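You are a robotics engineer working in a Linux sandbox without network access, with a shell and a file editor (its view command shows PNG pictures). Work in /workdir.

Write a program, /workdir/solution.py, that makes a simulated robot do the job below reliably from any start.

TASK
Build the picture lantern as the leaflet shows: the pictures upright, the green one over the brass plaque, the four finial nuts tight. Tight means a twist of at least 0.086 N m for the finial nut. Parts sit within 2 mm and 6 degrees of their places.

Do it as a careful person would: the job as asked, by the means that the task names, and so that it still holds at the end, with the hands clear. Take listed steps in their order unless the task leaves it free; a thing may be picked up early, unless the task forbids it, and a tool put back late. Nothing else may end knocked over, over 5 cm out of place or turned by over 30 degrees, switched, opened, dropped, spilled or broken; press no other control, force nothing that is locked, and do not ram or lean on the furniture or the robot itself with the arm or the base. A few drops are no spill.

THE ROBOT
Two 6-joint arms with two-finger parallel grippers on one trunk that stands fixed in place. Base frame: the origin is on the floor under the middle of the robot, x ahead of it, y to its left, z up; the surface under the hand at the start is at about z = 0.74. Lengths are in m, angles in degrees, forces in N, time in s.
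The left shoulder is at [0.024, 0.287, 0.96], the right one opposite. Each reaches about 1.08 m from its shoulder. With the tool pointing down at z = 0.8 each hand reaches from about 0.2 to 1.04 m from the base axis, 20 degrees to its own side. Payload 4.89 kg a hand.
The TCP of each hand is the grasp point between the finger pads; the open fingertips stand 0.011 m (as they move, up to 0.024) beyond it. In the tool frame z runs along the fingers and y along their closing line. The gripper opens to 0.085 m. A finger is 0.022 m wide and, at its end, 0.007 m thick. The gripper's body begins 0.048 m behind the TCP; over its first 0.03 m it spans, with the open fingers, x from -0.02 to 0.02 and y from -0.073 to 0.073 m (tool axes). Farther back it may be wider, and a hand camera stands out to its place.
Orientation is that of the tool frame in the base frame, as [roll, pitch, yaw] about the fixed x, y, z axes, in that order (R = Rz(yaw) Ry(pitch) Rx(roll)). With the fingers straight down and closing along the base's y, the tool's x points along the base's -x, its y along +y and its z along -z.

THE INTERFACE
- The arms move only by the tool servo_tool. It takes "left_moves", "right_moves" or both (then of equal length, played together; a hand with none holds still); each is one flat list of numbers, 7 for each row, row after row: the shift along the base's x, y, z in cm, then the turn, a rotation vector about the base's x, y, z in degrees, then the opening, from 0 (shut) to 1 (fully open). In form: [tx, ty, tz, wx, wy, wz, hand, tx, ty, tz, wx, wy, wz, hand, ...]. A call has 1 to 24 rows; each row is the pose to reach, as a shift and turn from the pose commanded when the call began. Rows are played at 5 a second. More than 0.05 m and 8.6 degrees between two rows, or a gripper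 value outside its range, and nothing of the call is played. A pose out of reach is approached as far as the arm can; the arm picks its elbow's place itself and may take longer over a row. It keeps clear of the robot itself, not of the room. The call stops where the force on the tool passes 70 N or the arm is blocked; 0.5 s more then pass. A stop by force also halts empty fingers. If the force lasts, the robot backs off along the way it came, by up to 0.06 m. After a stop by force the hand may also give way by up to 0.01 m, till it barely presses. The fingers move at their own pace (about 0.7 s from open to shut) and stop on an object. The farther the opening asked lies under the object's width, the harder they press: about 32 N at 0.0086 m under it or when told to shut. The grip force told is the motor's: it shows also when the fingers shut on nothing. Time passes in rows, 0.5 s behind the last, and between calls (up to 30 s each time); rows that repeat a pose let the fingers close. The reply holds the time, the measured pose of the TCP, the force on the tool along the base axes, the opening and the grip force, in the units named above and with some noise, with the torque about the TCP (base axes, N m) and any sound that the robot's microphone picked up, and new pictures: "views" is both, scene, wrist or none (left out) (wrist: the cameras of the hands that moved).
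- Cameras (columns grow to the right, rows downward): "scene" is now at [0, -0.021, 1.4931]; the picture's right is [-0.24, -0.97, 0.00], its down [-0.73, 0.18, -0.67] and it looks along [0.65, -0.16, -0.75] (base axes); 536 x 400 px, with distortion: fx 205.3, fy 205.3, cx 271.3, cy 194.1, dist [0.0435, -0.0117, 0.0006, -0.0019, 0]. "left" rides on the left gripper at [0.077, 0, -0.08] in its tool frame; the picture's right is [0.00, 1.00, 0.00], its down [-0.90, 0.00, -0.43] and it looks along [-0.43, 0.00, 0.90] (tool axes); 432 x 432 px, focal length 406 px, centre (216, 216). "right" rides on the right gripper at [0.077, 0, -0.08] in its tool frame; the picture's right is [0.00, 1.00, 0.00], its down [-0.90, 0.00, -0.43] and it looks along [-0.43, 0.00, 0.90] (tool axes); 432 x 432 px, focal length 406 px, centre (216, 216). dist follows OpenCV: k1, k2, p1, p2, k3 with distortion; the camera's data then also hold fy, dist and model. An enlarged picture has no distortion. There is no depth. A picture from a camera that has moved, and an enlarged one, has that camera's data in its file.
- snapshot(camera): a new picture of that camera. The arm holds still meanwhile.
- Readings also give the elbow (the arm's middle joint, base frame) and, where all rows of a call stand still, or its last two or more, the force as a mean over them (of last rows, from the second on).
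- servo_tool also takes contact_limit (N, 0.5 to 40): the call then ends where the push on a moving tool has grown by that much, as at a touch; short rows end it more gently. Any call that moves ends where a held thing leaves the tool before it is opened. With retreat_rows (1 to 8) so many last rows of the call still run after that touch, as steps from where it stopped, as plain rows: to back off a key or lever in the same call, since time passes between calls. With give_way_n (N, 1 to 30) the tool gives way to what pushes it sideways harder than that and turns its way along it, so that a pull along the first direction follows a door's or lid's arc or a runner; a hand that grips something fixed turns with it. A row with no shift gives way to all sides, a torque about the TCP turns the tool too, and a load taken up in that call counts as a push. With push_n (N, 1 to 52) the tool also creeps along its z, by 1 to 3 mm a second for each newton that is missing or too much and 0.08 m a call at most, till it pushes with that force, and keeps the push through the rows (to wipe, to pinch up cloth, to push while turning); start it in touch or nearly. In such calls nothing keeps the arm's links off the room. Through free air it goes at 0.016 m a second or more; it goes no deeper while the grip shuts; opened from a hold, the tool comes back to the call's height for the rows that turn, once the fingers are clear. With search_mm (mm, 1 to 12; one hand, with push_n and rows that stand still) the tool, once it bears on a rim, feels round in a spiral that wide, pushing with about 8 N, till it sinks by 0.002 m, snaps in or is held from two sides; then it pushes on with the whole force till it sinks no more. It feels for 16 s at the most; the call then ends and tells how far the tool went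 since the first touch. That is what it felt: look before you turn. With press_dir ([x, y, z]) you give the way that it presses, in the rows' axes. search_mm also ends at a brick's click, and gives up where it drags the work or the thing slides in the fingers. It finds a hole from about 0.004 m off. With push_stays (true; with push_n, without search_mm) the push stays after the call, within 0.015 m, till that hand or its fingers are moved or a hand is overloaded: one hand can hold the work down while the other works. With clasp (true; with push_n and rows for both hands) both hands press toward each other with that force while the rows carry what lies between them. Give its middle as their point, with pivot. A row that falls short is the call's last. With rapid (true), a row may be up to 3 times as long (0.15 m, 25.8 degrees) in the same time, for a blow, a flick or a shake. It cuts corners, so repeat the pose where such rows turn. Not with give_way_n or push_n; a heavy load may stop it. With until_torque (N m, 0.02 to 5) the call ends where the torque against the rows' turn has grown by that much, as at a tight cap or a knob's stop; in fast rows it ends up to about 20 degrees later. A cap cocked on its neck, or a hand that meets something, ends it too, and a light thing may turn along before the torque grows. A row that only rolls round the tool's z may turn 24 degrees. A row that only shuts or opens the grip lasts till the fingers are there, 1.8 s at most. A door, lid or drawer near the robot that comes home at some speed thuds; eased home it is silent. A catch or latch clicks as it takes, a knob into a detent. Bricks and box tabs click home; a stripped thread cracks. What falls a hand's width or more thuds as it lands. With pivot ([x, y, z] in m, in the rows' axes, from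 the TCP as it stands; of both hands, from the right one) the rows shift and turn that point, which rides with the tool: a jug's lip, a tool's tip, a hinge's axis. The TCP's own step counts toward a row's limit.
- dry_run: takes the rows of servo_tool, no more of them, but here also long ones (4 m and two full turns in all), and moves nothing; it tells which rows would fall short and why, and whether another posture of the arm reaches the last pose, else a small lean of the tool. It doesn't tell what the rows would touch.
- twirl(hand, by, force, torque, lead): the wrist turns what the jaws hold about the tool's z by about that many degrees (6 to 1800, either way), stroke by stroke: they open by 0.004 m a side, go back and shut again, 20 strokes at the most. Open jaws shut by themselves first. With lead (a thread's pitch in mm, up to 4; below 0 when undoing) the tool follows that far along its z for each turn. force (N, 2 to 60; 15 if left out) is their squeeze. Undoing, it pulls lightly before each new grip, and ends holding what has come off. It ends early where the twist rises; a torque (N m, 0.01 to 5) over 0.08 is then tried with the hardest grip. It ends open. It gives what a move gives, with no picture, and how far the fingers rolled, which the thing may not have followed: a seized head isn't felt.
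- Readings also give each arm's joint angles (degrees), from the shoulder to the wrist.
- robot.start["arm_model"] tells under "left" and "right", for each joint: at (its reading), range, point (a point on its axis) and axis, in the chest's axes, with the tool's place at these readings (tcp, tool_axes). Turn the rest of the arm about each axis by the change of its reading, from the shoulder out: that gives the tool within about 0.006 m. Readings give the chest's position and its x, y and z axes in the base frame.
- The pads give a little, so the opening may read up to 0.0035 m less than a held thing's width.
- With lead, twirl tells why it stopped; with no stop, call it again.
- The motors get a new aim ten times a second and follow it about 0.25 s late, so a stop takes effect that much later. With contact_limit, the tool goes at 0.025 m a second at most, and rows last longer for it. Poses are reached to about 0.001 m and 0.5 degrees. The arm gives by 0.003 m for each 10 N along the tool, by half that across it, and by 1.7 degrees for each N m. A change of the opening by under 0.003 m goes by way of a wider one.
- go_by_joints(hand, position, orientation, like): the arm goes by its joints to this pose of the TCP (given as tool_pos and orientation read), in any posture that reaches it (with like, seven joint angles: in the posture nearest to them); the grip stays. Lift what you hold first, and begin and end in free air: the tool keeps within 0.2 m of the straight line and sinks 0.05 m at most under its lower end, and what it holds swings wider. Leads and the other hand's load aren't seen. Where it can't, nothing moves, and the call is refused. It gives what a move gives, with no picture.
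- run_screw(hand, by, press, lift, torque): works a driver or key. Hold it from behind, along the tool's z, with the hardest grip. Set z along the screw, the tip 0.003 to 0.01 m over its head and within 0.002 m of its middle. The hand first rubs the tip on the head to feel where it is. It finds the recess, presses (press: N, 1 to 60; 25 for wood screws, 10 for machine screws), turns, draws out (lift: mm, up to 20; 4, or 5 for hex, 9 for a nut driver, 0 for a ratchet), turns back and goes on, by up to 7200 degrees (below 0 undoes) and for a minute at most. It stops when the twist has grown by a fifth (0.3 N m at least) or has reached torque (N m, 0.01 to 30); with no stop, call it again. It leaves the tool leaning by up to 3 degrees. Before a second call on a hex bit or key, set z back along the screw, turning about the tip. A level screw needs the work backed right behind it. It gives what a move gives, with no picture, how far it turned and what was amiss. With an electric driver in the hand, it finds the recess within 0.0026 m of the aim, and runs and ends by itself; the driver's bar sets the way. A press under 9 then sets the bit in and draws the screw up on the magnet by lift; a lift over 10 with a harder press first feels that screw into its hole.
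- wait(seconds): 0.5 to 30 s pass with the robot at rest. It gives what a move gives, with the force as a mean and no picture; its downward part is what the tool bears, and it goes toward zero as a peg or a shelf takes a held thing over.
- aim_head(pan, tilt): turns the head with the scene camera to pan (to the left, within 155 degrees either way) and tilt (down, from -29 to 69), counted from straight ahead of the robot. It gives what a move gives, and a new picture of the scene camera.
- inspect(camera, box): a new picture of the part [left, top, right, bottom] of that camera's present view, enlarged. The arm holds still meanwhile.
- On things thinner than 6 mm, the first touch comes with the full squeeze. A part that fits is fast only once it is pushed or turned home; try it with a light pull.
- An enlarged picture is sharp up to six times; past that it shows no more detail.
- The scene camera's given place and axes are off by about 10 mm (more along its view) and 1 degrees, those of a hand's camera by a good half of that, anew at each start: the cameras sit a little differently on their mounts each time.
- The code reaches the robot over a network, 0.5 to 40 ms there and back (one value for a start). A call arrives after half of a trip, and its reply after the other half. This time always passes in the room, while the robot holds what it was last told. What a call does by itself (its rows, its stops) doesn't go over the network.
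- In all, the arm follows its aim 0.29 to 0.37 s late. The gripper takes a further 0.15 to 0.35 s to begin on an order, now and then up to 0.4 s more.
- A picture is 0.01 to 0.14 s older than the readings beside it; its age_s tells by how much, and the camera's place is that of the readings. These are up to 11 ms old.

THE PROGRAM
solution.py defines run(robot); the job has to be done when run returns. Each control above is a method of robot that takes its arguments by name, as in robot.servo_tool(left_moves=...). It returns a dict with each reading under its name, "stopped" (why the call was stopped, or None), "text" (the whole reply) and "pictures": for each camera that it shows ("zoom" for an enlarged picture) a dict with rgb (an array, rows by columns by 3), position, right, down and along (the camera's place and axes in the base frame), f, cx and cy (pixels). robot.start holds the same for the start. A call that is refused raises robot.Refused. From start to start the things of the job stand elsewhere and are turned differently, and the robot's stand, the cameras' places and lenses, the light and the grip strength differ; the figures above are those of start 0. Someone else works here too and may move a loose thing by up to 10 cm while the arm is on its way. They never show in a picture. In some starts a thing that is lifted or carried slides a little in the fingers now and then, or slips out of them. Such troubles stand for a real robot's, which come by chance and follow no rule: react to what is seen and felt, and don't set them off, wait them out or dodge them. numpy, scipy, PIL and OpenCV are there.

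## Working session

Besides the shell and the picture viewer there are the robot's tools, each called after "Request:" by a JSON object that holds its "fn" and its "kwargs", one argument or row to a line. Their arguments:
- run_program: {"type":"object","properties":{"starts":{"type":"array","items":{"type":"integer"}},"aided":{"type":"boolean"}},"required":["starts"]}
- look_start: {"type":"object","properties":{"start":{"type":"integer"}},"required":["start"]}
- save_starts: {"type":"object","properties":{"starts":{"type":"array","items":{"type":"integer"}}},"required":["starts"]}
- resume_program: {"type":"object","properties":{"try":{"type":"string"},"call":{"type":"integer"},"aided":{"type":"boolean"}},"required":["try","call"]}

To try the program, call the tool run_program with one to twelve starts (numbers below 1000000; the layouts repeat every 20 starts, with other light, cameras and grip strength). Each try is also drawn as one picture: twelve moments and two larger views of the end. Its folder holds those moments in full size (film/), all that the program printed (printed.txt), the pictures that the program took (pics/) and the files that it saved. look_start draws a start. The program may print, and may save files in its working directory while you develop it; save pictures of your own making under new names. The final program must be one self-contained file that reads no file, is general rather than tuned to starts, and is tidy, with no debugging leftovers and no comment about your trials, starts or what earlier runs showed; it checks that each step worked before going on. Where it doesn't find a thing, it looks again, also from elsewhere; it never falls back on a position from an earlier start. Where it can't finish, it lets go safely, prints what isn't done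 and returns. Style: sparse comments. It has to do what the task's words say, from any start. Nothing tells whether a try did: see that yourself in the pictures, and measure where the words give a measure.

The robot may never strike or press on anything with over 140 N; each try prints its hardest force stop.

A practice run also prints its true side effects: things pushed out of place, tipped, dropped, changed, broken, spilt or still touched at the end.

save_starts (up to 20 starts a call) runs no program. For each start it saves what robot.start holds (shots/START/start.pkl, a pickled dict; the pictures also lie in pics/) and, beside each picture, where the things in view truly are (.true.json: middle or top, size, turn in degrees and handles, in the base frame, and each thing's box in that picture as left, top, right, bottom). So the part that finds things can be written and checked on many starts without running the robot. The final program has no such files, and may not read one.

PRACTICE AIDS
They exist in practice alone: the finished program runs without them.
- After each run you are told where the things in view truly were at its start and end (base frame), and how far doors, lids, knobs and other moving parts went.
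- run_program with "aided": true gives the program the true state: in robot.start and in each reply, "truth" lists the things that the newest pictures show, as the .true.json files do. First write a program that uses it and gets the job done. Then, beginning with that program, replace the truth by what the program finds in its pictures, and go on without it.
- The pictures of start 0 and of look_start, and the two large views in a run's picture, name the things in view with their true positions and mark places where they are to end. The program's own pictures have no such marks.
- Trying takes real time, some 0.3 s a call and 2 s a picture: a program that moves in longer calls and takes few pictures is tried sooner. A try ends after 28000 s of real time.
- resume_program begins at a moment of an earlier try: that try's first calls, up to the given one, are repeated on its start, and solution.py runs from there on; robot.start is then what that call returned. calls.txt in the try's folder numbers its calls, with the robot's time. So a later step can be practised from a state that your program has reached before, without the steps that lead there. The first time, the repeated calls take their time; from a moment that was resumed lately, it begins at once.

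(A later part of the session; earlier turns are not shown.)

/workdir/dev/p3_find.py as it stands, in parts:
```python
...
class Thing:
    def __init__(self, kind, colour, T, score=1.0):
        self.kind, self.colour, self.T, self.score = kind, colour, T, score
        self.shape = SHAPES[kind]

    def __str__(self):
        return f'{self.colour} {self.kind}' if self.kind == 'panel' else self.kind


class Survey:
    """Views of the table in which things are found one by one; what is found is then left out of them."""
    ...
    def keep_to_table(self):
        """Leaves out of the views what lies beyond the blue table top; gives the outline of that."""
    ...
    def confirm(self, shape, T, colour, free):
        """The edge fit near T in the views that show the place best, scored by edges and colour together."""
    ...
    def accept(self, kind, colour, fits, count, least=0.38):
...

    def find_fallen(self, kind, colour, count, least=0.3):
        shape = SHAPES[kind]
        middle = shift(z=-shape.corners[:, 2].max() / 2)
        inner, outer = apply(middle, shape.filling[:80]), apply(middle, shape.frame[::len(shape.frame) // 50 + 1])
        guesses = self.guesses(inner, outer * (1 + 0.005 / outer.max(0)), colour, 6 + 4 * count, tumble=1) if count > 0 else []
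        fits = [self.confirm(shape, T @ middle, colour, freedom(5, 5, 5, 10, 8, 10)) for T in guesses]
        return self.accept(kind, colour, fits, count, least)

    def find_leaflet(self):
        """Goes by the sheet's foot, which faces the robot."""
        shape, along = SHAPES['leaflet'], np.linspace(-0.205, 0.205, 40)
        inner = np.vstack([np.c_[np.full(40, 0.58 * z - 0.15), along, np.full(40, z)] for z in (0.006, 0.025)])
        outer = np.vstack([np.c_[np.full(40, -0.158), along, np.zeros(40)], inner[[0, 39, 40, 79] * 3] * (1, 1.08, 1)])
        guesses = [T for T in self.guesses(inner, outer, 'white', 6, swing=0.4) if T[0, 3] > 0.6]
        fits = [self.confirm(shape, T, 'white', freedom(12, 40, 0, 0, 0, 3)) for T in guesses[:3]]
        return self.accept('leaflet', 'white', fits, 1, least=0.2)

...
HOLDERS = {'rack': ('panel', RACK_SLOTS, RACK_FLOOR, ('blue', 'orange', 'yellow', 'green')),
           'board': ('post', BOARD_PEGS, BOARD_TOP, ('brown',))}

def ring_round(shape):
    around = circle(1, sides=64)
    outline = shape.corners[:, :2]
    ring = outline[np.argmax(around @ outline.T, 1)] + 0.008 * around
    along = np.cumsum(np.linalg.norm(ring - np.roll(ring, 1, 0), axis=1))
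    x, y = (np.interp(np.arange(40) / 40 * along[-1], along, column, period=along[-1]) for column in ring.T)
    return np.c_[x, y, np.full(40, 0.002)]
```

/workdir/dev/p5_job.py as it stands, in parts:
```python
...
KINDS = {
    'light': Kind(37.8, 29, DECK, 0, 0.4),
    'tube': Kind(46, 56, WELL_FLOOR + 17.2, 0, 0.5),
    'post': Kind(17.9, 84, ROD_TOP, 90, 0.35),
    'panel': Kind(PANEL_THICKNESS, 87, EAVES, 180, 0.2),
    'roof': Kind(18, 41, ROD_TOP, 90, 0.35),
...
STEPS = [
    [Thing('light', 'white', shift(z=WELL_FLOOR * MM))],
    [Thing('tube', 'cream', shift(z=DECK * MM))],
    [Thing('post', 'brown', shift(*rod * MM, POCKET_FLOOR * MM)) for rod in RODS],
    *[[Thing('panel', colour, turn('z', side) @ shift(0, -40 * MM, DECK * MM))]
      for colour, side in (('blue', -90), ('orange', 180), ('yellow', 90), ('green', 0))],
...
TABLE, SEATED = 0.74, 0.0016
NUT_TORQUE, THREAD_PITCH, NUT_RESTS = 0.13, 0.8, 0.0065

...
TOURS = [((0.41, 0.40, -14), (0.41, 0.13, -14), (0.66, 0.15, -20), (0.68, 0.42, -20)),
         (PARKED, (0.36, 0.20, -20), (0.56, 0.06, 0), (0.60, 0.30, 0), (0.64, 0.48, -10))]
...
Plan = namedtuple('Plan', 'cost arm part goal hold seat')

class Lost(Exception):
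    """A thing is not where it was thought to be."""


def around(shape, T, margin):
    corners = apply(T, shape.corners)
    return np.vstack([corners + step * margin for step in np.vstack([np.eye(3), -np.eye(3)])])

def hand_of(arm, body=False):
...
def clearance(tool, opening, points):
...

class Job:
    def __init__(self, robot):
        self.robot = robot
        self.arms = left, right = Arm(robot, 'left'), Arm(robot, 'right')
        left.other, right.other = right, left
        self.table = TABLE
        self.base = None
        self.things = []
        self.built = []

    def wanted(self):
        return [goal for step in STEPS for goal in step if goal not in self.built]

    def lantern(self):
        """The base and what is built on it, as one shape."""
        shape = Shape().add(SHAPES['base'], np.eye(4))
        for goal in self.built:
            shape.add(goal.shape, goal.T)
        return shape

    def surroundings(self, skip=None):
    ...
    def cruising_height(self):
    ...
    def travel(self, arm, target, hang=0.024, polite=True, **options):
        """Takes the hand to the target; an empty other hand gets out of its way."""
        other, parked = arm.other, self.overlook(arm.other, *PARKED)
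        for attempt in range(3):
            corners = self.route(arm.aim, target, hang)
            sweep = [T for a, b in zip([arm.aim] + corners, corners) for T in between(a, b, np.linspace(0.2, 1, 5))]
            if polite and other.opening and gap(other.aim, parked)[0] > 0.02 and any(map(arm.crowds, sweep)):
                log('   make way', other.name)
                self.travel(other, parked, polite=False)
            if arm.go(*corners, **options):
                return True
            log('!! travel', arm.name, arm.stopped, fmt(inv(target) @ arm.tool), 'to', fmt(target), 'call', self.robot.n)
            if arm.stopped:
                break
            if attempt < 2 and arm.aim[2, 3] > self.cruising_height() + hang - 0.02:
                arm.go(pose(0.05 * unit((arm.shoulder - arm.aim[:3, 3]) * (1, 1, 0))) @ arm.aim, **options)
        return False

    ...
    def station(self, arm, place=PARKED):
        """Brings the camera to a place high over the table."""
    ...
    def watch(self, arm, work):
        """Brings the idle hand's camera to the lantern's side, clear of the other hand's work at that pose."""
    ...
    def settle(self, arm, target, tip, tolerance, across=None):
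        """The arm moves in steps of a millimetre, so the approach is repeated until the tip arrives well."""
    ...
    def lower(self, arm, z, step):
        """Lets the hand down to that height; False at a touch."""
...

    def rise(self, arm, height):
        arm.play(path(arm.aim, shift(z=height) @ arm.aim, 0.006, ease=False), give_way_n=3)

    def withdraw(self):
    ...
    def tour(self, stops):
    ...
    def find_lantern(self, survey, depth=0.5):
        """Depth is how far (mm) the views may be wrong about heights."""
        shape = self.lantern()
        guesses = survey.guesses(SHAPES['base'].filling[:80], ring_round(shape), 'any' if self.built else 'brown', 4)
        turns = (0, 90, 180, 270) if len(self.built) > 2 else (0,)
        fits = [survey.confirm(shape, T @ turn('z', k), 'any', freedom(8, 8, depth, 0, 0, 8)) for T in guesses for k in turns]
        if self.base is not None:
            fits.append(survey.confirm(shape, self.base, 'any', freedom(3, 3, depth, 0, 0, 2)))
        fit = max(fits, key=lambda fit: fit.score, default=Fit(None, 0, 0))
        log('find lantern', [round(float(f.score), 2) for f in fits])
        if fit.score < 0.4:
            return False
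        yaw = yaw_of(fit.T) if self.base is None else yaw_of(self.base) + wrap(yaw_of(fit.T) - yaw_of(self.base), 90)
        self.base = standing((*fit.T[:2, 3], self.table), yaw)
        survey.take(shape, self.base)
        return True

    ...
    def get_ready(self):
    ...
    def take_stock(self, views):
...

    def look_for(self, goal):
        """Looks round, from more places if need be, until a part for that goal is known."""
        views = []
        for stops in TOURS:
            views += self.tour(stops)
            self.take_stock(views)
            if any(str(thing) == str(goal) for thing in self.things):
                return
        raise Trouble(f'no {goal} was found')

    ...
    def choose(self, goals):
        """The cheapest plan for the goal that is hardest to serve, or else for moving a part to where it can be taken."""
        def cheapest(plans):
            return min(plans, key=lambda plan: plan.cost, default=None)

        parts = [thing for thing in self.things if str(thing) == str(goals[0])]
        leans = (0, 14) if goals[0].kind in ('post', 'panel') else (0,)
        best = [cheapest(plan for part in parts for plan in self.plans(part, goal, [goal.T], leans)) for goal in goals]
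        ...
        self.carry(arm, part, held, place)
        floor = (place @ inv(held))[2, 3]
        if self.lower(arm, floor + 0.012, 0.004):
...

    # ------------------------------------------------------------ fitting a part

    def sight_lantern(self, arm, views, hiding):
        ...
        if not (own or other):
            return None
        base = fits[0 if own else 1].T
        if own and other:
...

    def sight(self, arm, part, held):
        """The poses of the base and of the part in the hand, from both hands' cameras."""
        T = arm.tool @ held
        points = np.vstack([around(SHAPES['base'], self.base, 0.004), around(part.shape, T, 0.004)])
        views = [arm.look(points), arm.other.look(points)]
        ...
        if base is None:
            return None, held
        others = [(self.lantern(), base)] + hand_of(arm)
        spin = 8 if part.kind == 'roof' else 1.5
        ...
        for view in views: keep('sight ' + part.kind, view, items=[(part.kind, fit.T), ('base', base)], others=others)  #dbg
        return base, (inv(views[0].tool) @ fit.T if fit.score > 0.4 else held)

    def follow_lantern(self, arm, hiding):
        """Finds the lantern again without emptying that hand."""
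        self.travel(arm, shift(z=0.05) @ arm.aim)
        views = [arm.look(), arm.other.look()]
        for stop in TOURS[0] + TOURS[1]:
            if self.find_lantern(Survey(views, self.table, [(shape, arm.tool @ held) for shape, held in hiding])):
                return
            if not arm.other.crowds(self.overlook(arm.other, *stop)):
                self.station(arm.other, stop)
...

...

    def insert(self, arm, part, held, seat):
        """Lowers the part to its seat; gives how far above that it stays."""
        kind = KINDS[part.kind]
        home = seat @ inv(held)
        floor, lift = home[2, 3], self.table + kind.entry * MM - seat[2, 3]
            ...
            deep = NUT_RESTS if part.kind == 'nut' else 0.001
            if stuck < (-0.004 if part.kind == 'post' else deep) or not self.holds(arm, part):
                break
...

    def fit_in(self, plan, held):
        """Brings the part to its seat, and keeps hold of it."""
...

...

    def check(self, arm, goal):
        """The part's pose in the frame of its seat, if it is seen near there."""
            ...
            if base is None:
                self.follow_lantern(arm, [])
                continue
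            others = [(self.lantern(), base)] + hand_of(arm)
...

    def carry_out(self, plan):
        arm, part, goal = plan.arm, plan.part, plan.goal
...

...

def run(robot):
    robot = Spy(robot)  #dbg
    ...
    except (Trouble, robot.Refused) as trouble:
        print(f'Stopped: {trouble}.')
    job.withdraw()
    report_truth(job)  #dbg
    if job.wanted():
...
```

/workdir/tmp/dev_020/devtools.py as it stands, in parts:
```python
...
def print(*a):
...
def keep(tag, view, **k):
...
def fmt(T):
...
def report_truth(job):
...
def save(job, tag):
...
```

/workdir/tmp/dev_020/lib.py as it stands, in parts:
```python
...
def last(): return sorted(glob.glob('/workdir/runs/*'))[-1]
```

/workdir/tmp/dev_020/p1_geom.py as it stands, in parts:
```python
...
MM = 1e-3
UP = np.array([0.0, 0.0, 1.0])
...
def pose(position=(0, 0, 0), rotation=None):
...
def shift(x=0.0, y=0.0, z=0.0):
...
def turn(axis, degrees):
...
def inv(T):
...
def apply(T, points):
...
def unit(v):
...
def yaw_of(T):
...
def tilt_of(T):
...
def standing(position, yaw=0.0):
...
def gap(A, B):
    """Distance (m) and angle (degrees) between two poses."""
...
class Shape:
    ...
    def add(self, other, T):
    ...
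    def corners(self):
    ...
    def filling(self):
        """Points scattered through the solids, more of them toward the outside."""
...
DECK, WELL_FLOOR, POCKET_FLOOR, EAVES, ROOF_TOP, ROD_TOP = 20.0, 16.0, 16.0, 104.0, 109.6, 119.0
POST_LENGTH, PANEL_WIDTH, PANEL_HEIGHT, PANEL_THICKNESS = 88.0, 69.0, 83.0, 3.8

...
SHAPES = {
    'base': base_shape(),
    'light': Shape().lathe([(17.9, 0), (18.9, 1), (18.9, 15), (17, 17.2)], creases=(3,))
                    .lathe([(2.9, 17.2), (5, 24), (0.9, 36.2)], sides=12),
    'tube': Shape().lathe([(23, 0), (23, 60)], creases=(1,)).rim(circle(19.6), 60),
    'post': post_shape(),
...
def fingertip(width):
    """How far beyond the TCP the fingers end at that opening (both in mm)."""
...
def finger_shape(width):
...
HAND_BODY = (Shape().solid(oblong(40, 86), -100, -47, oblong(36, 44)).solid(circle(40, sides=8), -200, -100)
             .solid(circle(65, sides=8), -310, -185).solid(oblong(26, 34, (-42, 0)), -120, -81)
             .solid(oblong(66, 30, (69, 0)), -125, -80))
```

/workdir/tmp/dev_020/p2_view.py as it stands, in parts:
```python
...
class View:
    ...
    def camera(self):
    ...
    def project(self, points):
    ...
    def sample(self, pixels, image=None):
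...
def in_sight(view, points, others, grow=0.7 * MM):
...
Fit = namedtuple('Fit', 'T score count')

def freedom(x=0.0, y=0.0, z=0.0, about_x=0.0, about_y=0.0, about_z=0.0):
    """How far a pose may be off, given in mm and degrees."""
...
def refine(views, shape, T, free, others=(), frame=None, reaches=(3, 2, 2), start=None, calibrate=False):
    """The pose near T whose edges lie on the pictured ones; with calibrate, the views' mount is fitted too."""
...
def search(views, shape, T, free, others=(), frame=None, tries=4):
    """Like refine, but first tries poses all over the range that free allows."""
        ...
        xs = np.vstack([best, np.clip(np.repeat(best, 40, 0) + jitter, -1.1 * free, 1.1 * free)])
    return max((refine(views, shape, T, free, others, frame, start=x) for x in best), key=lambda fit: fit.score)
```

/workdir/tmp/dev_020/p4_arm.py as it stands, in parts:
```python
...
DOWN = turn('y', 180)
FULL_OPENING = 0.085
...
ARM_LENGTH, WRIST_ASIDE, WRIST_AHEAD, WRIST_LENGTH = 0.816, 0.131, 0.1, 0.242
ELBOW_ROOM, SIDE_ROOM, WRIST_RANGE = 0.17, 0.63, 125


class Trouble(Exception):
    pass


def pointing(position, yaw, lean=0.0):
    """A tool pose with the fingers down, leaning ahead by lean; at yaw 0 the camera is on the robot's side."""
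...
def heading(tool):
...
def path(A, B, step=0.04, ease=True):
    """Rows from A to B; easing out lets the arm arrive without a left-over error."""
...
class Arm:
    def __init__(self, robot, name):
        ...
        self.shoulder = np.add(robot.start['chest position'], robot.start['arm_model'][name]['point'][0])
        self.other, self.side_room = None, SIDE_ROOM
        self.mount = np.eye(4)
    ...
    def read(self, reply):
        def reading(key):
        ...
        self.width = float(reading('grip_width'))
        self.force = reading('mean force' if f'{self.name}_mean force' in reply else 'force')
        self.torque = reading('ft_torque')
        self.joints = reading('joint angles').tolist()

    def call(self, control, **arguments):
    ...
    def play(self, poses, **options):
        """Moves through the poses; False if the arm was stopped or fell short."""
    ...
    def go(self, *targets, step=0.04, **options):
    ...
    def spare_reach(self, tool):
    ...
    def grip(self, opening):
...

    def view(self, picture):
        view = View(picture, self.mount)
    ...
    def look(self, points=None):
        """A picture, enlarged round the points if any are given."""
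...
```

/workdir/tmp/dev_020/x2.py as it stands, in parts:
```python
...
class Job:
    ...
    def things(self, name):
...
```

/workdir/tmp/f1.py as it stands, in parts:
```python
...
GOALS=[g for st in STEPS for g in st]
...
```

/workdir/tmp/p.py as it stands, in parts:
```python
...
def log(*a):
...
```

View /workdir/tmp/a.png

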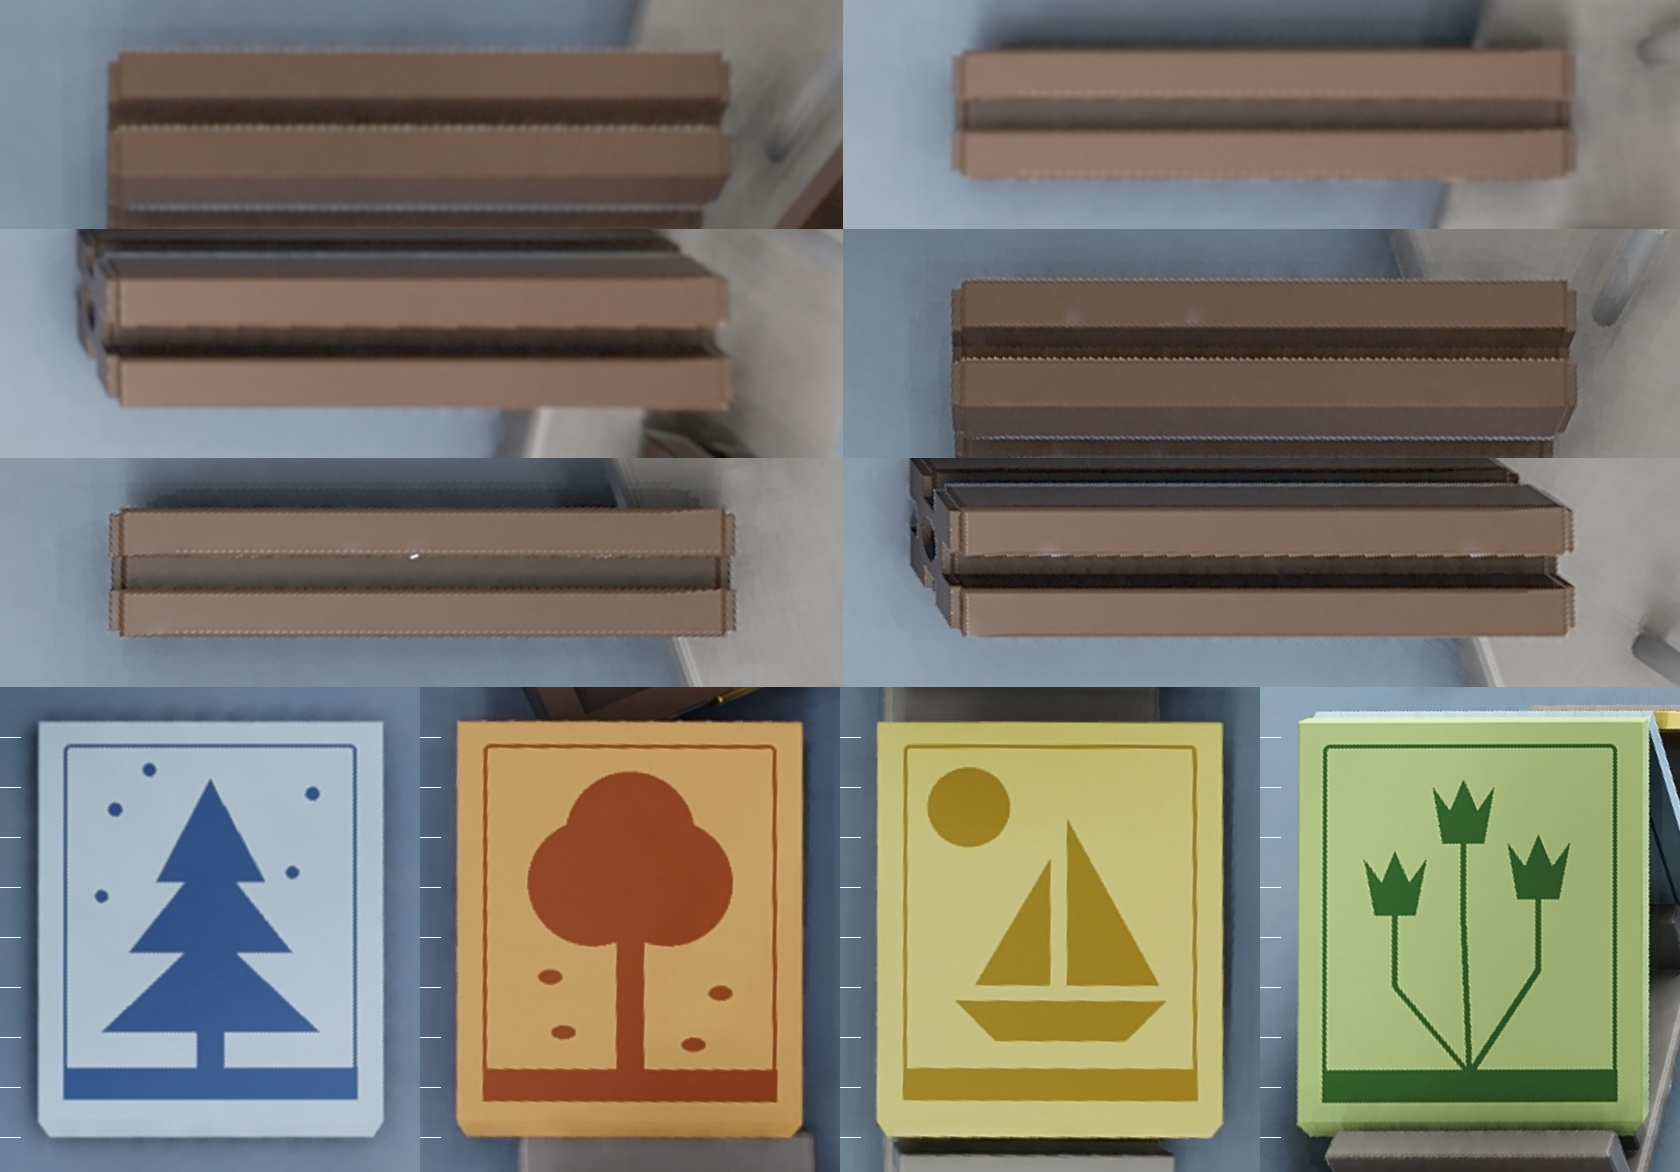

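```bash
cd /workdir && python3 - <<'E'
def rep(a,b,n=1):
    global s
    assert s.count(a)==n,(a,s.count(a))
    s=s.replace(a,b)
def cut(a,b,new):
    global s
    i=s.index(a); j=s.index(b,i) if b else len(s)
    s=s[:i]+new+s[j:]

# ---- finder
p='dev/p3_find.py'; s=open(p).read()
cut("    def find_fallen(self","    def find_leaflet(self",'''    def fit_fallen(self, kind, colour):
        """The best fit of a part in any attitude."""
        shape = SHAPES[kind]
        middle = shift(z=-shape.corners[:, 2].max() / 2)
        inner, outer = apply(middle, shape.filling[:80]), apply(middle, shape.frame[::len(shape.frame) // 50 + 1])
        guesses = self.guesses(inner, outer * (1 + 0.005 / outer.max(0)), colour, 12, tumble=1)
        return best_of(self.confirm(shape, T @ middle, colour, freedom(5, 5, 5, 10, 8, 10)) for T in guesses)

    def picture_upright(self, T):
        """Whether the dark band under a panel's picture lies at the foot of that pose."""
        darkness = np.zeros(2)
        for view, (k, end) in product(self.views, enumerate((T, upended(SHAPES['panel'], T)))):
            face = np.sign(apply(inv(end), view.camera[:3, 3])[1]) * PANEL_THICKNESS / 2
            band, margin = (apply(end, np.array([[x, face, z] for x in range(-26, 27, 4)]) * MM) for z in (10.4, 3.6))
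            seen = in_sight(view, band, self.taken) & in_sight(view, margin, self.taken)
            ratio = view.sample(view.project(band)).sum(1) / (view.sample(view.project(margin)).sum(1) + 1)
            darkness[k] += np.sum(0.78 - np.minimum(ratio[seen], 1)) * abs(view.camera[:3, 2] @ end[:3, 1])
        return darkness[0] + 0.2 * T[2, 2] > darkness[1]

''')
rep('''def ring_round(shape):''','''def upended(shape, T):
    return T @ shift(z=shape.corners[:, 2].max()) @ turn('x', 180)


def ring_round(shape):''')
rep('''        self.shape = SHAPES[kind]

    def __str__''','''        self.shape = SHAPES[kind]

    @property
    def middle(self):
        return apply(self.T, (0, 0, self.shape.corners[:, 2].max() / 2))

    def __str__''')
open(p,'w').write(s)

p='dev/p2_view.py'; s=open(p).read()
rep('''def freedom(x=0.0''','''def best_of(fits):
    return max(fits, key=lambda fit: fit.score, default=Fit(np.eye(4), 0.0, 0))


def freedom(x=0.0''')
rep("return max((refine(views, shape, T, free, others, frame, start=x) for x in best), key=lambda fit: fit.score)","return best_of(refine(views, shape, T, free, others, frame, start=x) for x in best)")
open(p,'w').write(s)

# ---- arm
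p='dev/p4_arm.py'; s=open(p).read()
rep('''class Trouble(Exception):
    pass


''','''# A part in a hand: its pose in the tool's frame, its width between the fingers and where it may be put back.
Load = namedtuple('Load', 'part held width origin')


''')
rep("ELBOW_ROOM, SIDE_ROOM, WRIST_RANGE = 0.17, 0.63, 125\n\n\n","ELBOW_ROOM, SIDE_ROOM, WRIST_RANGE = 0.17, 0.63, 125\n\n")
rep("self.other, self.side_room = None, SIDE_ROOM","self.other, self.load, self.side_room = None, None, SIDE_ROOM")
rep('''        self.force = reading('mean force' if f'{self.name}_mean force' in reply else 'force')
        self.torque = reading('ft_torque')
''','''        self.force = reading('mean force' if f'{self.name}_mean force' in reply else 'force')  #dbg
        self.torque = reading('ft_torque')  #dbg
''')
rep('''    def view(self, picture):''','''    def holds(self):
        return self.load is not None and -min(0.005, self.load.width / 2) < self.width - self.load.width < 0.003

    def twirl(self, degrees, torque):
        self.call('twirl', hand=self.name, by=degrees, force=15, torque=torque, lead=float(np.copysign(THREAD_PITCH, degrees)))
        self.aim, self.opening = self.tool, self.width
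        log('   twirl', degrees, fmt(self.tool), self.width, self.force, self.torque, self.robot.last['time_s'])

    def view(self, picture):''')
open(p,'w').write(s)

p='dev/p1_geom.py'; s=open(p).read()
rep("POST_LENGTH, PANEL_WIDTH, PANEL_HEIGHT, PANEL_THICKNESS = 88.0, 69.0, 83.0, 3.8","POST_LENGTH, PANEL_WIDTH, PANEL_HEIGHT, PANEL_THICKNESS, THREAD_PITCH = 88.0, 69.0, 83.0, 3.8, 0.8")
open(p,'w').write(s)

# ---- job
p='dev/p5_job.py'; s=open(p).read()
rep("NUT_TORQUE, THREAD_PITCH, NUT_RESTS = 0.13, 0.8, 0.0065","NUT_TORQUE, NUT_RESTS = 0.13, 0.0065\nMEETING = (0.45, 0, 0.27)")
rep('''class Lost(Exception):
    """A thing is not where it was thought to be."""
''','''class Lost(Exception):
    """A thing is not where it was thought to be."""


class Trouble(Exception):
    """The job cannot go on."""
''')
rep('''class Job:
    def __init__(self, robot):
        self.robot = robot
''','''def top_hold(kind, yaw, lean=0, higher=0):
    return pointing((0, 0, (KINDS[kind].grip + higher - 15) * MM), yaw, lean) @ shift(z=-0.015)


def width_in(kind, hold):
    return PANEL_WIDTH if kind == 'panel' and abs(hold[0, 1]) > 0.5 else KINDS[kind].width


@lru_cache
def side_holds(kind):
    """Holds across a fallen part that leave its top free for the other hand, each with a cost."""
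    shape, holds = SHAPES[kind], []
    _, half, length = shape.corners.max(0) / MM
    width = width_in(kind, pointing(0, 90))
    for yaw, lean, side, height, depth in product((90, 270), (60, 75, 90, 105), (1, -1), (-4, 10, 22, 34, 46), (half - 0.6, 7)):
        hold = pointing((0, 0, height * MM), yaw, side * lean) @ shift(z=(depth - fingertip(width)) * MM)
        hand = apply(hold, np.vstack([finger_shape(width).frame, HAND_BODY.frame]))
        free = min(clearance(top_hold(kind, k, higher=6 * (kind == 'nut')), KINDS[kind].width + 14, hand) for k in (0, 180))
        if free > 0.0012 and clearance(hold, width + 4, shape.frame) > 0.001:
            holds.append((hold, abs(height - length / 2) / 20 + max(0, 7 - depth) / 3 + max(0, 0.008 - free) * 300))
    return holds


class Job:
    def __init__(self, robot):
        self.robot = robot  #dbg
''')
rep('''        self.built = []

''','''        self.built = []
        self.tried = []

''')
rep('''    def lantern(self):''','''    def parts(self, goal):
        return [thing for thing in self.things if str(thing) == str(goal)]

    def lantern(self):''')
rep("if polite and other.opening and gap","if polite and not other.load and gap")
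rep('''    def rise(self, arm, height):
        arm.play(path(arm.aim, shift(z=height) @ arm.aim, 0.006, ease=False), give_way_n=3)
''','''    def rise(self, arm, height, way=UP):
        arm.play(path(arm.aim, pose(height * way) @ arm.aim, 0.006, ease=False), give_way_n=3)
''')
rep("        fit = max(fits, key=lambda fit: fit.score, default=Fit(None, 0, 0))\n","        fit = best_of(fits)\n")

cut("    def look_for(self, goal):","    # ------------------------------------------------------------ fitting a part",'''    def survey_rest(self, views):
        """A survey of what is not known yet, which may also lie on the rack or the board."""
        holders = [(thing.shape, thing.T) for thing in self.things if thing.kind in HOLDERS]
        others = [(thing.shape, thing.T) for thing in self.things if thing.kind not in HOLDERS]
        survey = Survey(views, self.table, others + [(self.lantern(), self.base)])
        survey.taken += holders
        return survey

    def examine(self, part):
        """Looks at a doubtful part from three sides; if it is there, in whatever attitude, it joins the known things."""
        arm, shape = min(self.arms, key=lambda arm: np.linalg.norm(arm.shoulder - part.middle)), part.shape
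        views = []
        for yaw, lean in ((-55, 15), (0, -15), (55, 15)):
            self.face(arm, part.middle, 0.3, yaw, lean)
            views.append(arm.look(part.middle + 0.075 * np.vstack([np.eye(3), -np.eye(3)])))
            keep('examine', views[-1], part=(part.kind, part.colour, part.T), known=[(t.kind, t.colour, t.T) for t in self.things], base=self.base, table=self.table, built=[GOALS.index(g) for g in self.built])
        survey = self.survey_rest(views)
        loose = freedom(2, 2, 2, 4, 4, 4)
        fit = best_of([survey.fit_fallen(part.kind, part.colour), survey.confirm(shape, part.T, part.colour, 2 * loose)])
        fit = best_of(survey.confirm(shape, T, part.colour, loose) for T in (fit.T, upended(shape, fit.T)))
        log('   examine', part, 'tilt %.0f' % tilt_of(part.T), part.middle, round(part.score, 2), '->', round(fit.score, 2), fmt(fit.T))
        if tilt_of(part.T) < 5:
            lean = {'panel': (2.5, 0), 'post': (1, 1)}.get(part.kind, (0, 0))
            upright = survey.confirm(shape, part.T, part.colour, freedom(5, 5, 0.3, *lean, 4))
            log('      upright', round(upright.score, 2), fmt(upright.T))
            fit = upright if upright.score > max(0.3, fit.score - 0.1) else fit
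        if part.kind == 'panel' and not survey.picture_upright(fit.T):
            fit = fit._replace(T=upended(shape, fit.T))
        if part.kind in ('post', 'tube') and (tilt_of(fit.T) > 120 or 60 < tilt_of(fit.T) < 90):
            fit = fit._replace(T=upended(shape, fit.T))
        if fit.score > 0.35:
            self.things.append(Thing(part.kind, part.colour, fit.T, fit.score))

    def look_for(self, goal):
        """Looks round, from more places if need be, until a part for that goal is known."""
        trusted = [part.middle for part in self.parts(goal) if tilt_of(part.T) < 5]
        needed = sum(str(other) == str(goal) for other in self.wanted())
        views = []
        for stops in TOURS:
            views += self.tour(stops)
            self.take_stock(views)
            for part in self.parts(goal):
                if all(np.linalg.norm(part.middle - middle) > 0.006 for middle in trusted):
                    self.things.remove(part)
                    self.examine(part)
            survey = self.survey_rest(views)
            survey.keep_to_table()
            for _ in range(3):
                if len(self.parts(goal)) < needed:
                    for part in survey.accept(goal.kind, goal.colour, [survey.fit_fallen(goal.kind, goal.colour)], 1, 0.25):
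                        self.examine(part)
            if self.parts(goal):
                return
        raise Trouble(f'no {goal} was found')

    # ------------------------------------------------------------ choosing how to carry a part

    def room(self, tool, width, obstacles, spread=14):
        lowest = apply(tool, np.vstack([finger_shape(width).corners, HAND_BODY.corners]))[:, 2].min()
        if abs(heading(tool)) > WRIST_RANGE or tilt_of(tool) < 122 or lowest < self.table:
            return 0
        return min(clearance(tool, width + spread, obstacles), clearance(tool, width + 2, obstacles) + 0.003, 8 * (lowest - self.table))

    def price(self, grasp, room, spare):
        """The cost of a grasp with that much room round the hand and reach to spare."""
        failures = sum(distance < 0.008 and angle < 10 for distance, angle in (gap(grasp, T) for T in self.tried))
        return max(0, 0.012 - room) * 500 + max(0, 0.025 - spare) * 300 + (180 - tilt_of(grasp)) / 10 + abs(heading(grasp)) / 200 + 2 * failures

    def plans(self, part, goal, places, holds):
        """The ways to take the part to one of the places."""
        kind = KINDS[part.kind]
        arms = [arm for arm in self.arms if not arm.load]
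        obstacles = self.obstacles(part)
        giver = [apply(T, shape.frame) for arm in self.arms if arm.load for shape, T in hand_of(arm, True)]
        source = standing(part.T[:3, 3], yaw_of(part.T)) if tilt_of(part.T) < 5 else part.T
        for yaw, (lean, higher) in product(range(0, 360, kind.period or 15), holds):
            hold = top_hold(part.kind, yaw, lean, higher)
            grasp = source @ hold
            room = self.room(grasp, kind.width, np.vstack(giver or [obstacles]))
            if room < 0.001:
                continue
            for place, spin in product(places, range(0, 360, kind.period or 90)):
                seat = place @ turn('z', spin - (0 if kind.period else yaw))
                home = self.base @ seat @ hold
                ends = [(source, hold), (self.base @ seat, hold)] + [(self.base @ seat, top_hold('nut', yaw))] * (part.kind == 'nut')
                high = [shift(z=max(0, self.cruising_height() - T[2, 3])) @ T @ tool for T, tool in ends]
                spares = [min(map(arm.spare_reach, high)) for arm in arms]
                snug = min(room, 2 * self.room(home, kind.width, obstacles, 10)) if max(spares) > -0.005 else 0
                for arm, spare in zip(arms, spares):
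                    if snug > 0.001 and spare > -0.005:
                        across = max(0, arm.side * (self.base - part.T)[1, 3])
                        yield Plan(self.price(grasp, snug, spare) + abs(heading(home)) / 100 + higher / 3 + 8 * across, arm, part, goal, hold, seat)

    def free_places(self, part):
        """Roomy places on the table that both hands reach, in the base's frame."""
        spots = np.array(list(product(np.arange(0.40, 0.63, 0.02), np.arange(-0.26, 0.27, 0.02))))
        merit = np.minimum(cdist(spots, self.obstacles(part)[:, :2]).min(1), 0.13) - 0.1 * cdist(spots, [part.T[:2, 3]])[:, 0]
        places = []
        for _ in range(3):
            places.append(spots[np.argmax(merit)])
            merit[cdist(spots, places[-1:])[:, 0] < 0.08] = -1
        return [inv(self.base) @ shift(x, y, self.table) for x, y in places]

    def choose(self, goals, parts):
        """The cheapest plan for the goal that is hardest to serve, or else for moving a part to where it can be taken."""
        kind = goals[0].kind
        plain = [(0, 0), (14, 0)] if kind in ('post', 'panel') else [(0, 0)]
        awkward = list(product((0, 14, -14, 28, -28), (0, 6) if kind in ('nut', 'light') else (0,)))
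        for holds in (plain, awkward):
            best = [cheapest(plan for part in parts for plan in self.plans(part, goal, [goal.T], holds)) for goal in goals]
            if any(best):
                return max(filter(None, best), key=lambda plan: plan.cost)
        if kind != 'panel':
            return cheapest(plan for part in parts for plan in self.plans(part, None, self.free_places(part), awkward))
        return None

    def side_plans(self, part):
        obstacles = self.obstacles(part)
        for (hold, cost), arm in product(side_holds(part.kind) if part.kind != 'roof' else [], self.arms):
            grasp = part.T @ hold
            room = self.room(grasp, width_in(part.kind, hold), obstacles)
            spare = min(arm.spare_reach(T) for T in (grasp, shift(z=self.cruising_height() + 0.06 - grasp[2, 3]) @ grasp))
            if room > 0.001 and spare > -0.005:
                yield Plan(cost + self.price(grasp, room, spare) - 2 * arm.side * grasp[1, 3], arm, part, None, hold, None)

    # ------------------------------------------------------------ fetching a part

    def spot(self, arm, part, slack):
        """The part's pose as the hand's own camera sees it."""
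        points = around(part.shape, part.T, slack * MM + 0.004)
        views, others = [arm.look(points)], self.surroundings(part) + [(self.lantern(), self.base)] + hand_of(arm)
        if arm.other.load:
            views, others = views + [arm.other.look(points)], others + hand_of(arm.other)
            free, frame = freedom(4, 4, 4, 3, 3, 3), pose(part.middle)
        elif tilt_of(part.T) > 5:
            free, frame = freedom(slack, slack, 0.2, 0.3, 0.3, slack), pose(part.middle)
        else:
            lean = {'panel': (2.5, 0), 'post': (1, 1)}.get(part.kind, (0, 0))
            free, frame = freedom(slack, slack, 0.2, *lean, slack * 0.6 * bool(KINDS[part.kind].period)), part.T
        fit = search(views, part.shape, part.T, free, others, frame)
        for view in views: keep('spot ' + part.kind, view, items=[(part.kind, fit.T)], others=others)  #dbg
        log('   spot', part, fmt(inv(part.T) @ fit.T), round(fit.score, 2), fit.count)
        if fit.score < 0.35:
            raise Lost(part)
        return fit.T

    def fetch(self, plan):
        """Takes the part up, or over from the other hand."""
        arm, part, giver = plan.arm, plan.part, plan.arm.other.load and plan.arm.other
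        width, grasp = width_in(part.kind, plan.hold) * MM, part.T @ plan.hold
        way = -grasp[:3, 2] if giver else unit(UP - grasp[2, 1] * grasp[:3, 1])
        extent = apply(inv(plan.hold), part.shape.corners) @ grasp[:3, :3].T @ way
        self.things = [thing for thing in self.things if thing is not part]
        self.tried.append(grasp)
        arm.opening = width + 0.014
        self.travel(arm, pose(max(0.07, 0.13 + extent.min(), extent.max() + 0.04) * way) @ grasp)
        part.T = self.spot(arm, part, 7)
        grasp = part.T @ plan.hold
        above = pose((extent.max() + 0.03) * way) @ grasp
        if not self.travel(arm, above, contact_limit=6):
            raise Lost(part)
        self.settle(arm, above, np.zeros(3), 0.0006)
        if not arm.play(path(arm.aim, grasp, 0.005, ease=False) + [grasp], contact_limit=6, give_way_n=8):
            raise Lost(part)
        if not giver:
            self.spot(arm, part, 1.5)
        origin = self.base @ self.free_places(part)[0] @ turn('z', -yaw_of(plan.hold @ DOWN)) if giver else part.T
        load = Load(part, inv(arm.tool) @ part.T, width, origin)
        if part.kind == 'nut' and not giver and part.T[2, 3] > self.table + EAVES * MM:
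            self.unscrew(arm)
        arm.grip(0)
        arm.load = load
        log('   gripped', arm.width, arm.force, fmt(inv(grasp) @ arm.tool))
        if arm.holds() and giver:
            self.let_go(giver, -giver.aim[:3, 2], 0.07)
        elif arm.holds():
            self.rise(arm, 0.03, way)
        if not arm.holds():
            raise Lost(part)

    def hold_out(self, goals):
        """Picks up a fallen part by its sides and holds it out; gives the other hand's plan for it."""
        plan = cheapest(plan for part in self.parts(goals[0]) for plan in self.side_plans(part))
        if plan is None:
            raise Lost(goals[0])
        arm, part = plan.arm, plan.part
        log('SIDE', part, arm.name, 'cost %.2f' % plan.cost, 'heading %.0f tilt %.0f' % (heading(part.T @ plan.hold), 180 - tilt_of(part.T @ plan.hold)), 'hold', fmt(plan.hold), 'call', self.robot.n)
        self.station(arm.other)
        self.fetch(plan)
        slant = pose(np.add(MEETING, self.table * UP)) @ turn('x', arm.side * (180 - tilt_of(plan.hold)) / 2) @ shift(z=-plan.hold[2, 3])
        self.travel(arm, max((slant @ turn('z', k) @ plan.hold for k in (0, 180)), key=tilt_of), 0.06)
        part.T = arm.tool @ arm.load.held
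        plan = arm.holds() and self.choose(goals, [part])
        if not plan:
            raise Lost(part)
        return plan

    def carry(self, arm, place):
        """Brings the load over that place, at cruising height; False if it has left the hand."""
        hover = shift(z=max(0, self.cruising_height() - place[2, 3])) @ place @ inv(arm.load.held)
        self.travel(arm, hover, max(0.024, arm.load.held[2, 3]))
        return arm.holds()

    def let_go(self, arm, way=UP, distance=0.03):
        arm.grip(max(arm.width, arm.load.width if arm.load else 0) + 0.01)
        arm.load = None
        self.rise(arm, distance, way)

    def set_down(self, arm, place):
        part, held = arm.load[:2]
        if self.carry(arm, place):
            floor = (place @ inv(held))[2, 3]
            if self.lower(arm, floor + 0.012, 0.004):
                self.lower(arm, floor - 0.008, 0.001)
            part.T = pose((*(arm.tool @ held)[:2, 3], place[2, 3]), place[:3, :3])
            self.things.append(part)
        self.let_go(arm)

    def empty_hands(self):
        for arm in sorted(self.arms, key=Arm.holds):
            if arm.holds():
                self.set_down(arm, arm.load.origin)
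            elif arm.load or arm.opening < FULL_OPENING:
                self.let_go(arm, -arm.aim[:3, 2], 0.05)

''')

rep('''    def sight(self, arm, part, held):
        """The poses of the base and of the part in the hand, from both hands' cameras."""
        T = arm.tool @ held
''','''    def sight(self, arm):
        """Measures with both hands' cameras how the load sits in the hand; gives the base's pose."""
        part, held = arm.load[:2]
        T = arm.tool @ held
''')
rep("            return None, held\n","            return None\n")
rep('''        return base, (inv(views[0].tool) @ fit.T if fit.score > 0.4 else held)
''','''        if fit.score > 0.4:
            arm.load = arm.load._replace(held=inv(views[0].tool) @ fit.T)
        return base
''')
rep('''    def follow_lantern(self, arm, hiding):''','''    def follow_lantern(self, arm):''')
rep('''        views = [arm.look(), arm.other.look()]
        for stop in TOURS[0] + TOURS[1]:
            if self.find_lantern(Survey(views, self.table, [(shape, arm.tool @ held) for shape, held in hiding])):
''','''        views = [arm.look(), arm.other.look()]
        hiding = hand_of(arm, True) + ([(arm.load.part.shape, arm.tool @ arm.load.held)] if arm.load else [])
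        for stop in TOURS[0] + TOURS[1]:
            if self.find_lantern(Survey(views, self.table, self.surroundings() + hiding[:1] + hiding[2:])):
''')
rep('''        hiding = hand_of(arm, True) + ([(arm.load.part.shape, arm.tool @ arm.load.held)] if arm.load else [])
''','''        hiding = hand_of(arm) + ([(arm.load.part.shape, arm.tool @ arm.load.held)] if arm.load else [])
''')
rep("self.surroundings() + hiding[:1] + hiding[2:]","self.surroundings() + hiding")
rep('''    def insert(self, arm, part, held, seat):
        """Lowers the part to its seat; gives how far above that it stays."""
        kind = KINDS[part.kind]
''','''    def insert(self, arm, seat):
        """Lowers the load to its seat; gives how far above that it stays."""
        part, held = arm.load[:2]
        kind = KINDS[part.kind]
''')
rep("else deep) or not self.holds(arm, part):","else deep) or not arm.holds():")
cut("    def fit_in(self, plan, held):","    def check(self, arm, goal):",'''    def fit_in(self, plan):
        """Brings the part to its seat and keeps hold of it; False if it has left the hand."""
        arm, kind = plan.arm, KINDS[plan.part.kind]
        least, most = (0.001, NUT_RESTS + 0.0005) if plan.part.kind == 'nut' else (-0.004, 0.003)
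        for _ in range(6):
            if not self.carry(arm, self.base @ plan.seat):
                return False
            self.watch(arm.other, self.base @ plan.seat @ plan.hold)
            base = self.sight(arm)
            if base is None:
                self.follow_lantern(arm)
                continue
            seat = base @ plan.seat
            if not kind.period:
                seat = seat @ turn('z', yaw_of(arm.tool @ arm.load.held) - yaw_of(seat))
            high = self.insert(arm, seat)
            if not arm.holds() or least < high < most:
                return arm.holds()
            log('!! not seated', high)
            self.rise(arm, max(0.005, self.table + kind.entry * MM + 0.005 - (arm.tool @ arm.load.held)[2, 3]))
        raise Lost(plan.part)

    def screw(self, arm):
        """Turns the nut in the hand until the twist is reached; False if it never is."""
        square = pointing((arm.tool @ arm.load.held)[:3, 3] + KINDS['nut'].grip * MM * UP, heading(arm.aim))
        distance, angle = gap(square, arm.tool)
        if distance > 0.004 or angle > 1.5:
            arm.grip(arm.width + 0.01)
            arm.go(square, step=0.005)
            self.settle(arm, square, np.zeros(3), 0.0004)
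        for _ in range(5):
            arm.twirl(1800, NUT_TORQUE)
            if arm.stopped:
                break
        return 'torque asked' in (arm.stopped or '')

    def unscrew(self, arm):
        for _ in range(3):
            arm.twirl(-1800, 2 * NUT_TORQUE)
            if arm.width < KINDS['nut'].width * MM + 0.002:
                return
        raise Trouble('a nut is stuck on its rod')

''')
rep("                self.follow_lantern(arm, [])\n","                self.follow_lantern(arm)\n")
cut("    def carry_out(self, plan):","def run(robot):",'''    def carry_out(self, goals):
        """One attempt at one of these goals."""
        plan = self.choose(goals, self.parts(goals[0])) or self.hold_out(goals)
        arm, part, goal = plan.arm, plan.part, plan.goal
        log('PLAN', part, 'RELAY' * (goal is None), arm.name, 'cost %.2f' % plan.cost, 'headings %.0f %.0f' % (heading(part.T @ plan.hold), heading(self.base @ plan.seat @ plan.hold)), 'lean %.0f' % (180 - tilt_of(plan.hold)), 'call', self.robot.n, self.robot.last['time_s'])
        if not arm.other.load:
            self.watch(arm.other, self.base @ plan.seat @ plan.hold)
        self.fetch(plan)
        if goal is None:
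            return self.set_down(arm, self.base @ plan.seat)
        fitted = self.fit_in(plan)
        fast = part.kind != 'nut' or (fitted and self.screw(arm))
        self.let_go(arm)
        error = self.check(arm, goal) if gap(arm.tool, self.base @ plan.seat @ plan.hold)[0] < 0.2 else None
        if error is None:
            raise Lost(part)
        if fast and np.linalg.norm(error[:3, 3]) < SEATED:
            self.built.append(goal)
            self.tried.clear()
        else:
            log('!! sits badly')
            self.things.append(Thing(part.kind, part.colour, self.base @ goal.T @ error))

    def build(self):
        self.get_ready()
        save(self, 'ready')  #dbg
        for step in STEPS:
            for _ in range(3 * len(step) + 6):
                goals = [goal for goal in step if goal not in self.built]
                if not goals:
                    break
                try:
                    self.carry_out(goals)
                    save(self, 'built%d' % len(self.built))  #dbg
                except Lost as lost:
                    log('!! LOST', lost, 'call', self.robot.n); report_truth(self)
                    self.empty_hands()
                    self.look_for(goals[0])
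                    save(self, 'lost%d' % self.robot.n)  #dbg
            if any(goal not in self.built for goal in step):
                raise Trouble(f'the {step[0]} could not be put in its place')


''')
rep('''        print(f'Stopped: {trouble}.')
''','''        print(f'Stopped: {trouble}.')
        job.empty_hands()
''')
rep('''def top_hold(kind''','''def cheapest(plans):
    return min(plans, key=lambda plan: plan.cost, default=None)


def top_hold(kind''')
open(p,'w').write(s)
E
cat tmp/p.py; python3 dev/build.py dev
```

```text
exec(open('/workdir/dev/lib.py').read())
def log(*a):
    if a[0] in ('plaque',): print('   ',*a)
def report_stock(j): pass
M=pickle.load(open('tmp/survey_mounts.pkl','rb'))
class R: start=pickle.load(open('shots/0/start.pkl','rb'))
for s in map(int,sys.argv[1:]):
    job=Job(R); W=load_views('runs/017_start%d/views.pkl'%s); ms,uniq=M[s]
    for a,m in zip(job.arms,ms): a.mount=m
    for i,v in enumerate(W): v.arm=job.arms[i//4]; v.fingers=finger_shape(85)
    t0=time.time(); job.take_stock(W); job.face_plaque(W); t1=time.time(); out=[]
    ty=[t['yaw'] for t in uniq if t['name']=='lantern base'][0]
    for step in STEPS:
        while goals:=[g for g in step if g not in job.built]:
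            p=job.choose(goals)
            if p is None: out.append('NONE'); job.built.append(goals[0]); continue
            out.append('%s%s%s %.1f %.0f/%.0f%s'%('RELAY '*(p.goal is None),str(p.part)[:3],p.arm.name[0].upper(),p.cost,heading(p.part.T@p.hold),heading(job.base@p.seat@p.hold),'*' if tilt_of(p.hold)<175 else ''))
            if p.goal is None: p.part.T=job.base@p.seat; continue
            job.built.append(p.goal); job.things.remove(p.part)
    print(s,'yawerr %.0f'%wrap(yaw_of(job.base)-ty),'%.0f+%.0fs'%(t1-t0,time.time()-t1),', '.join(out))
1711 lines
```

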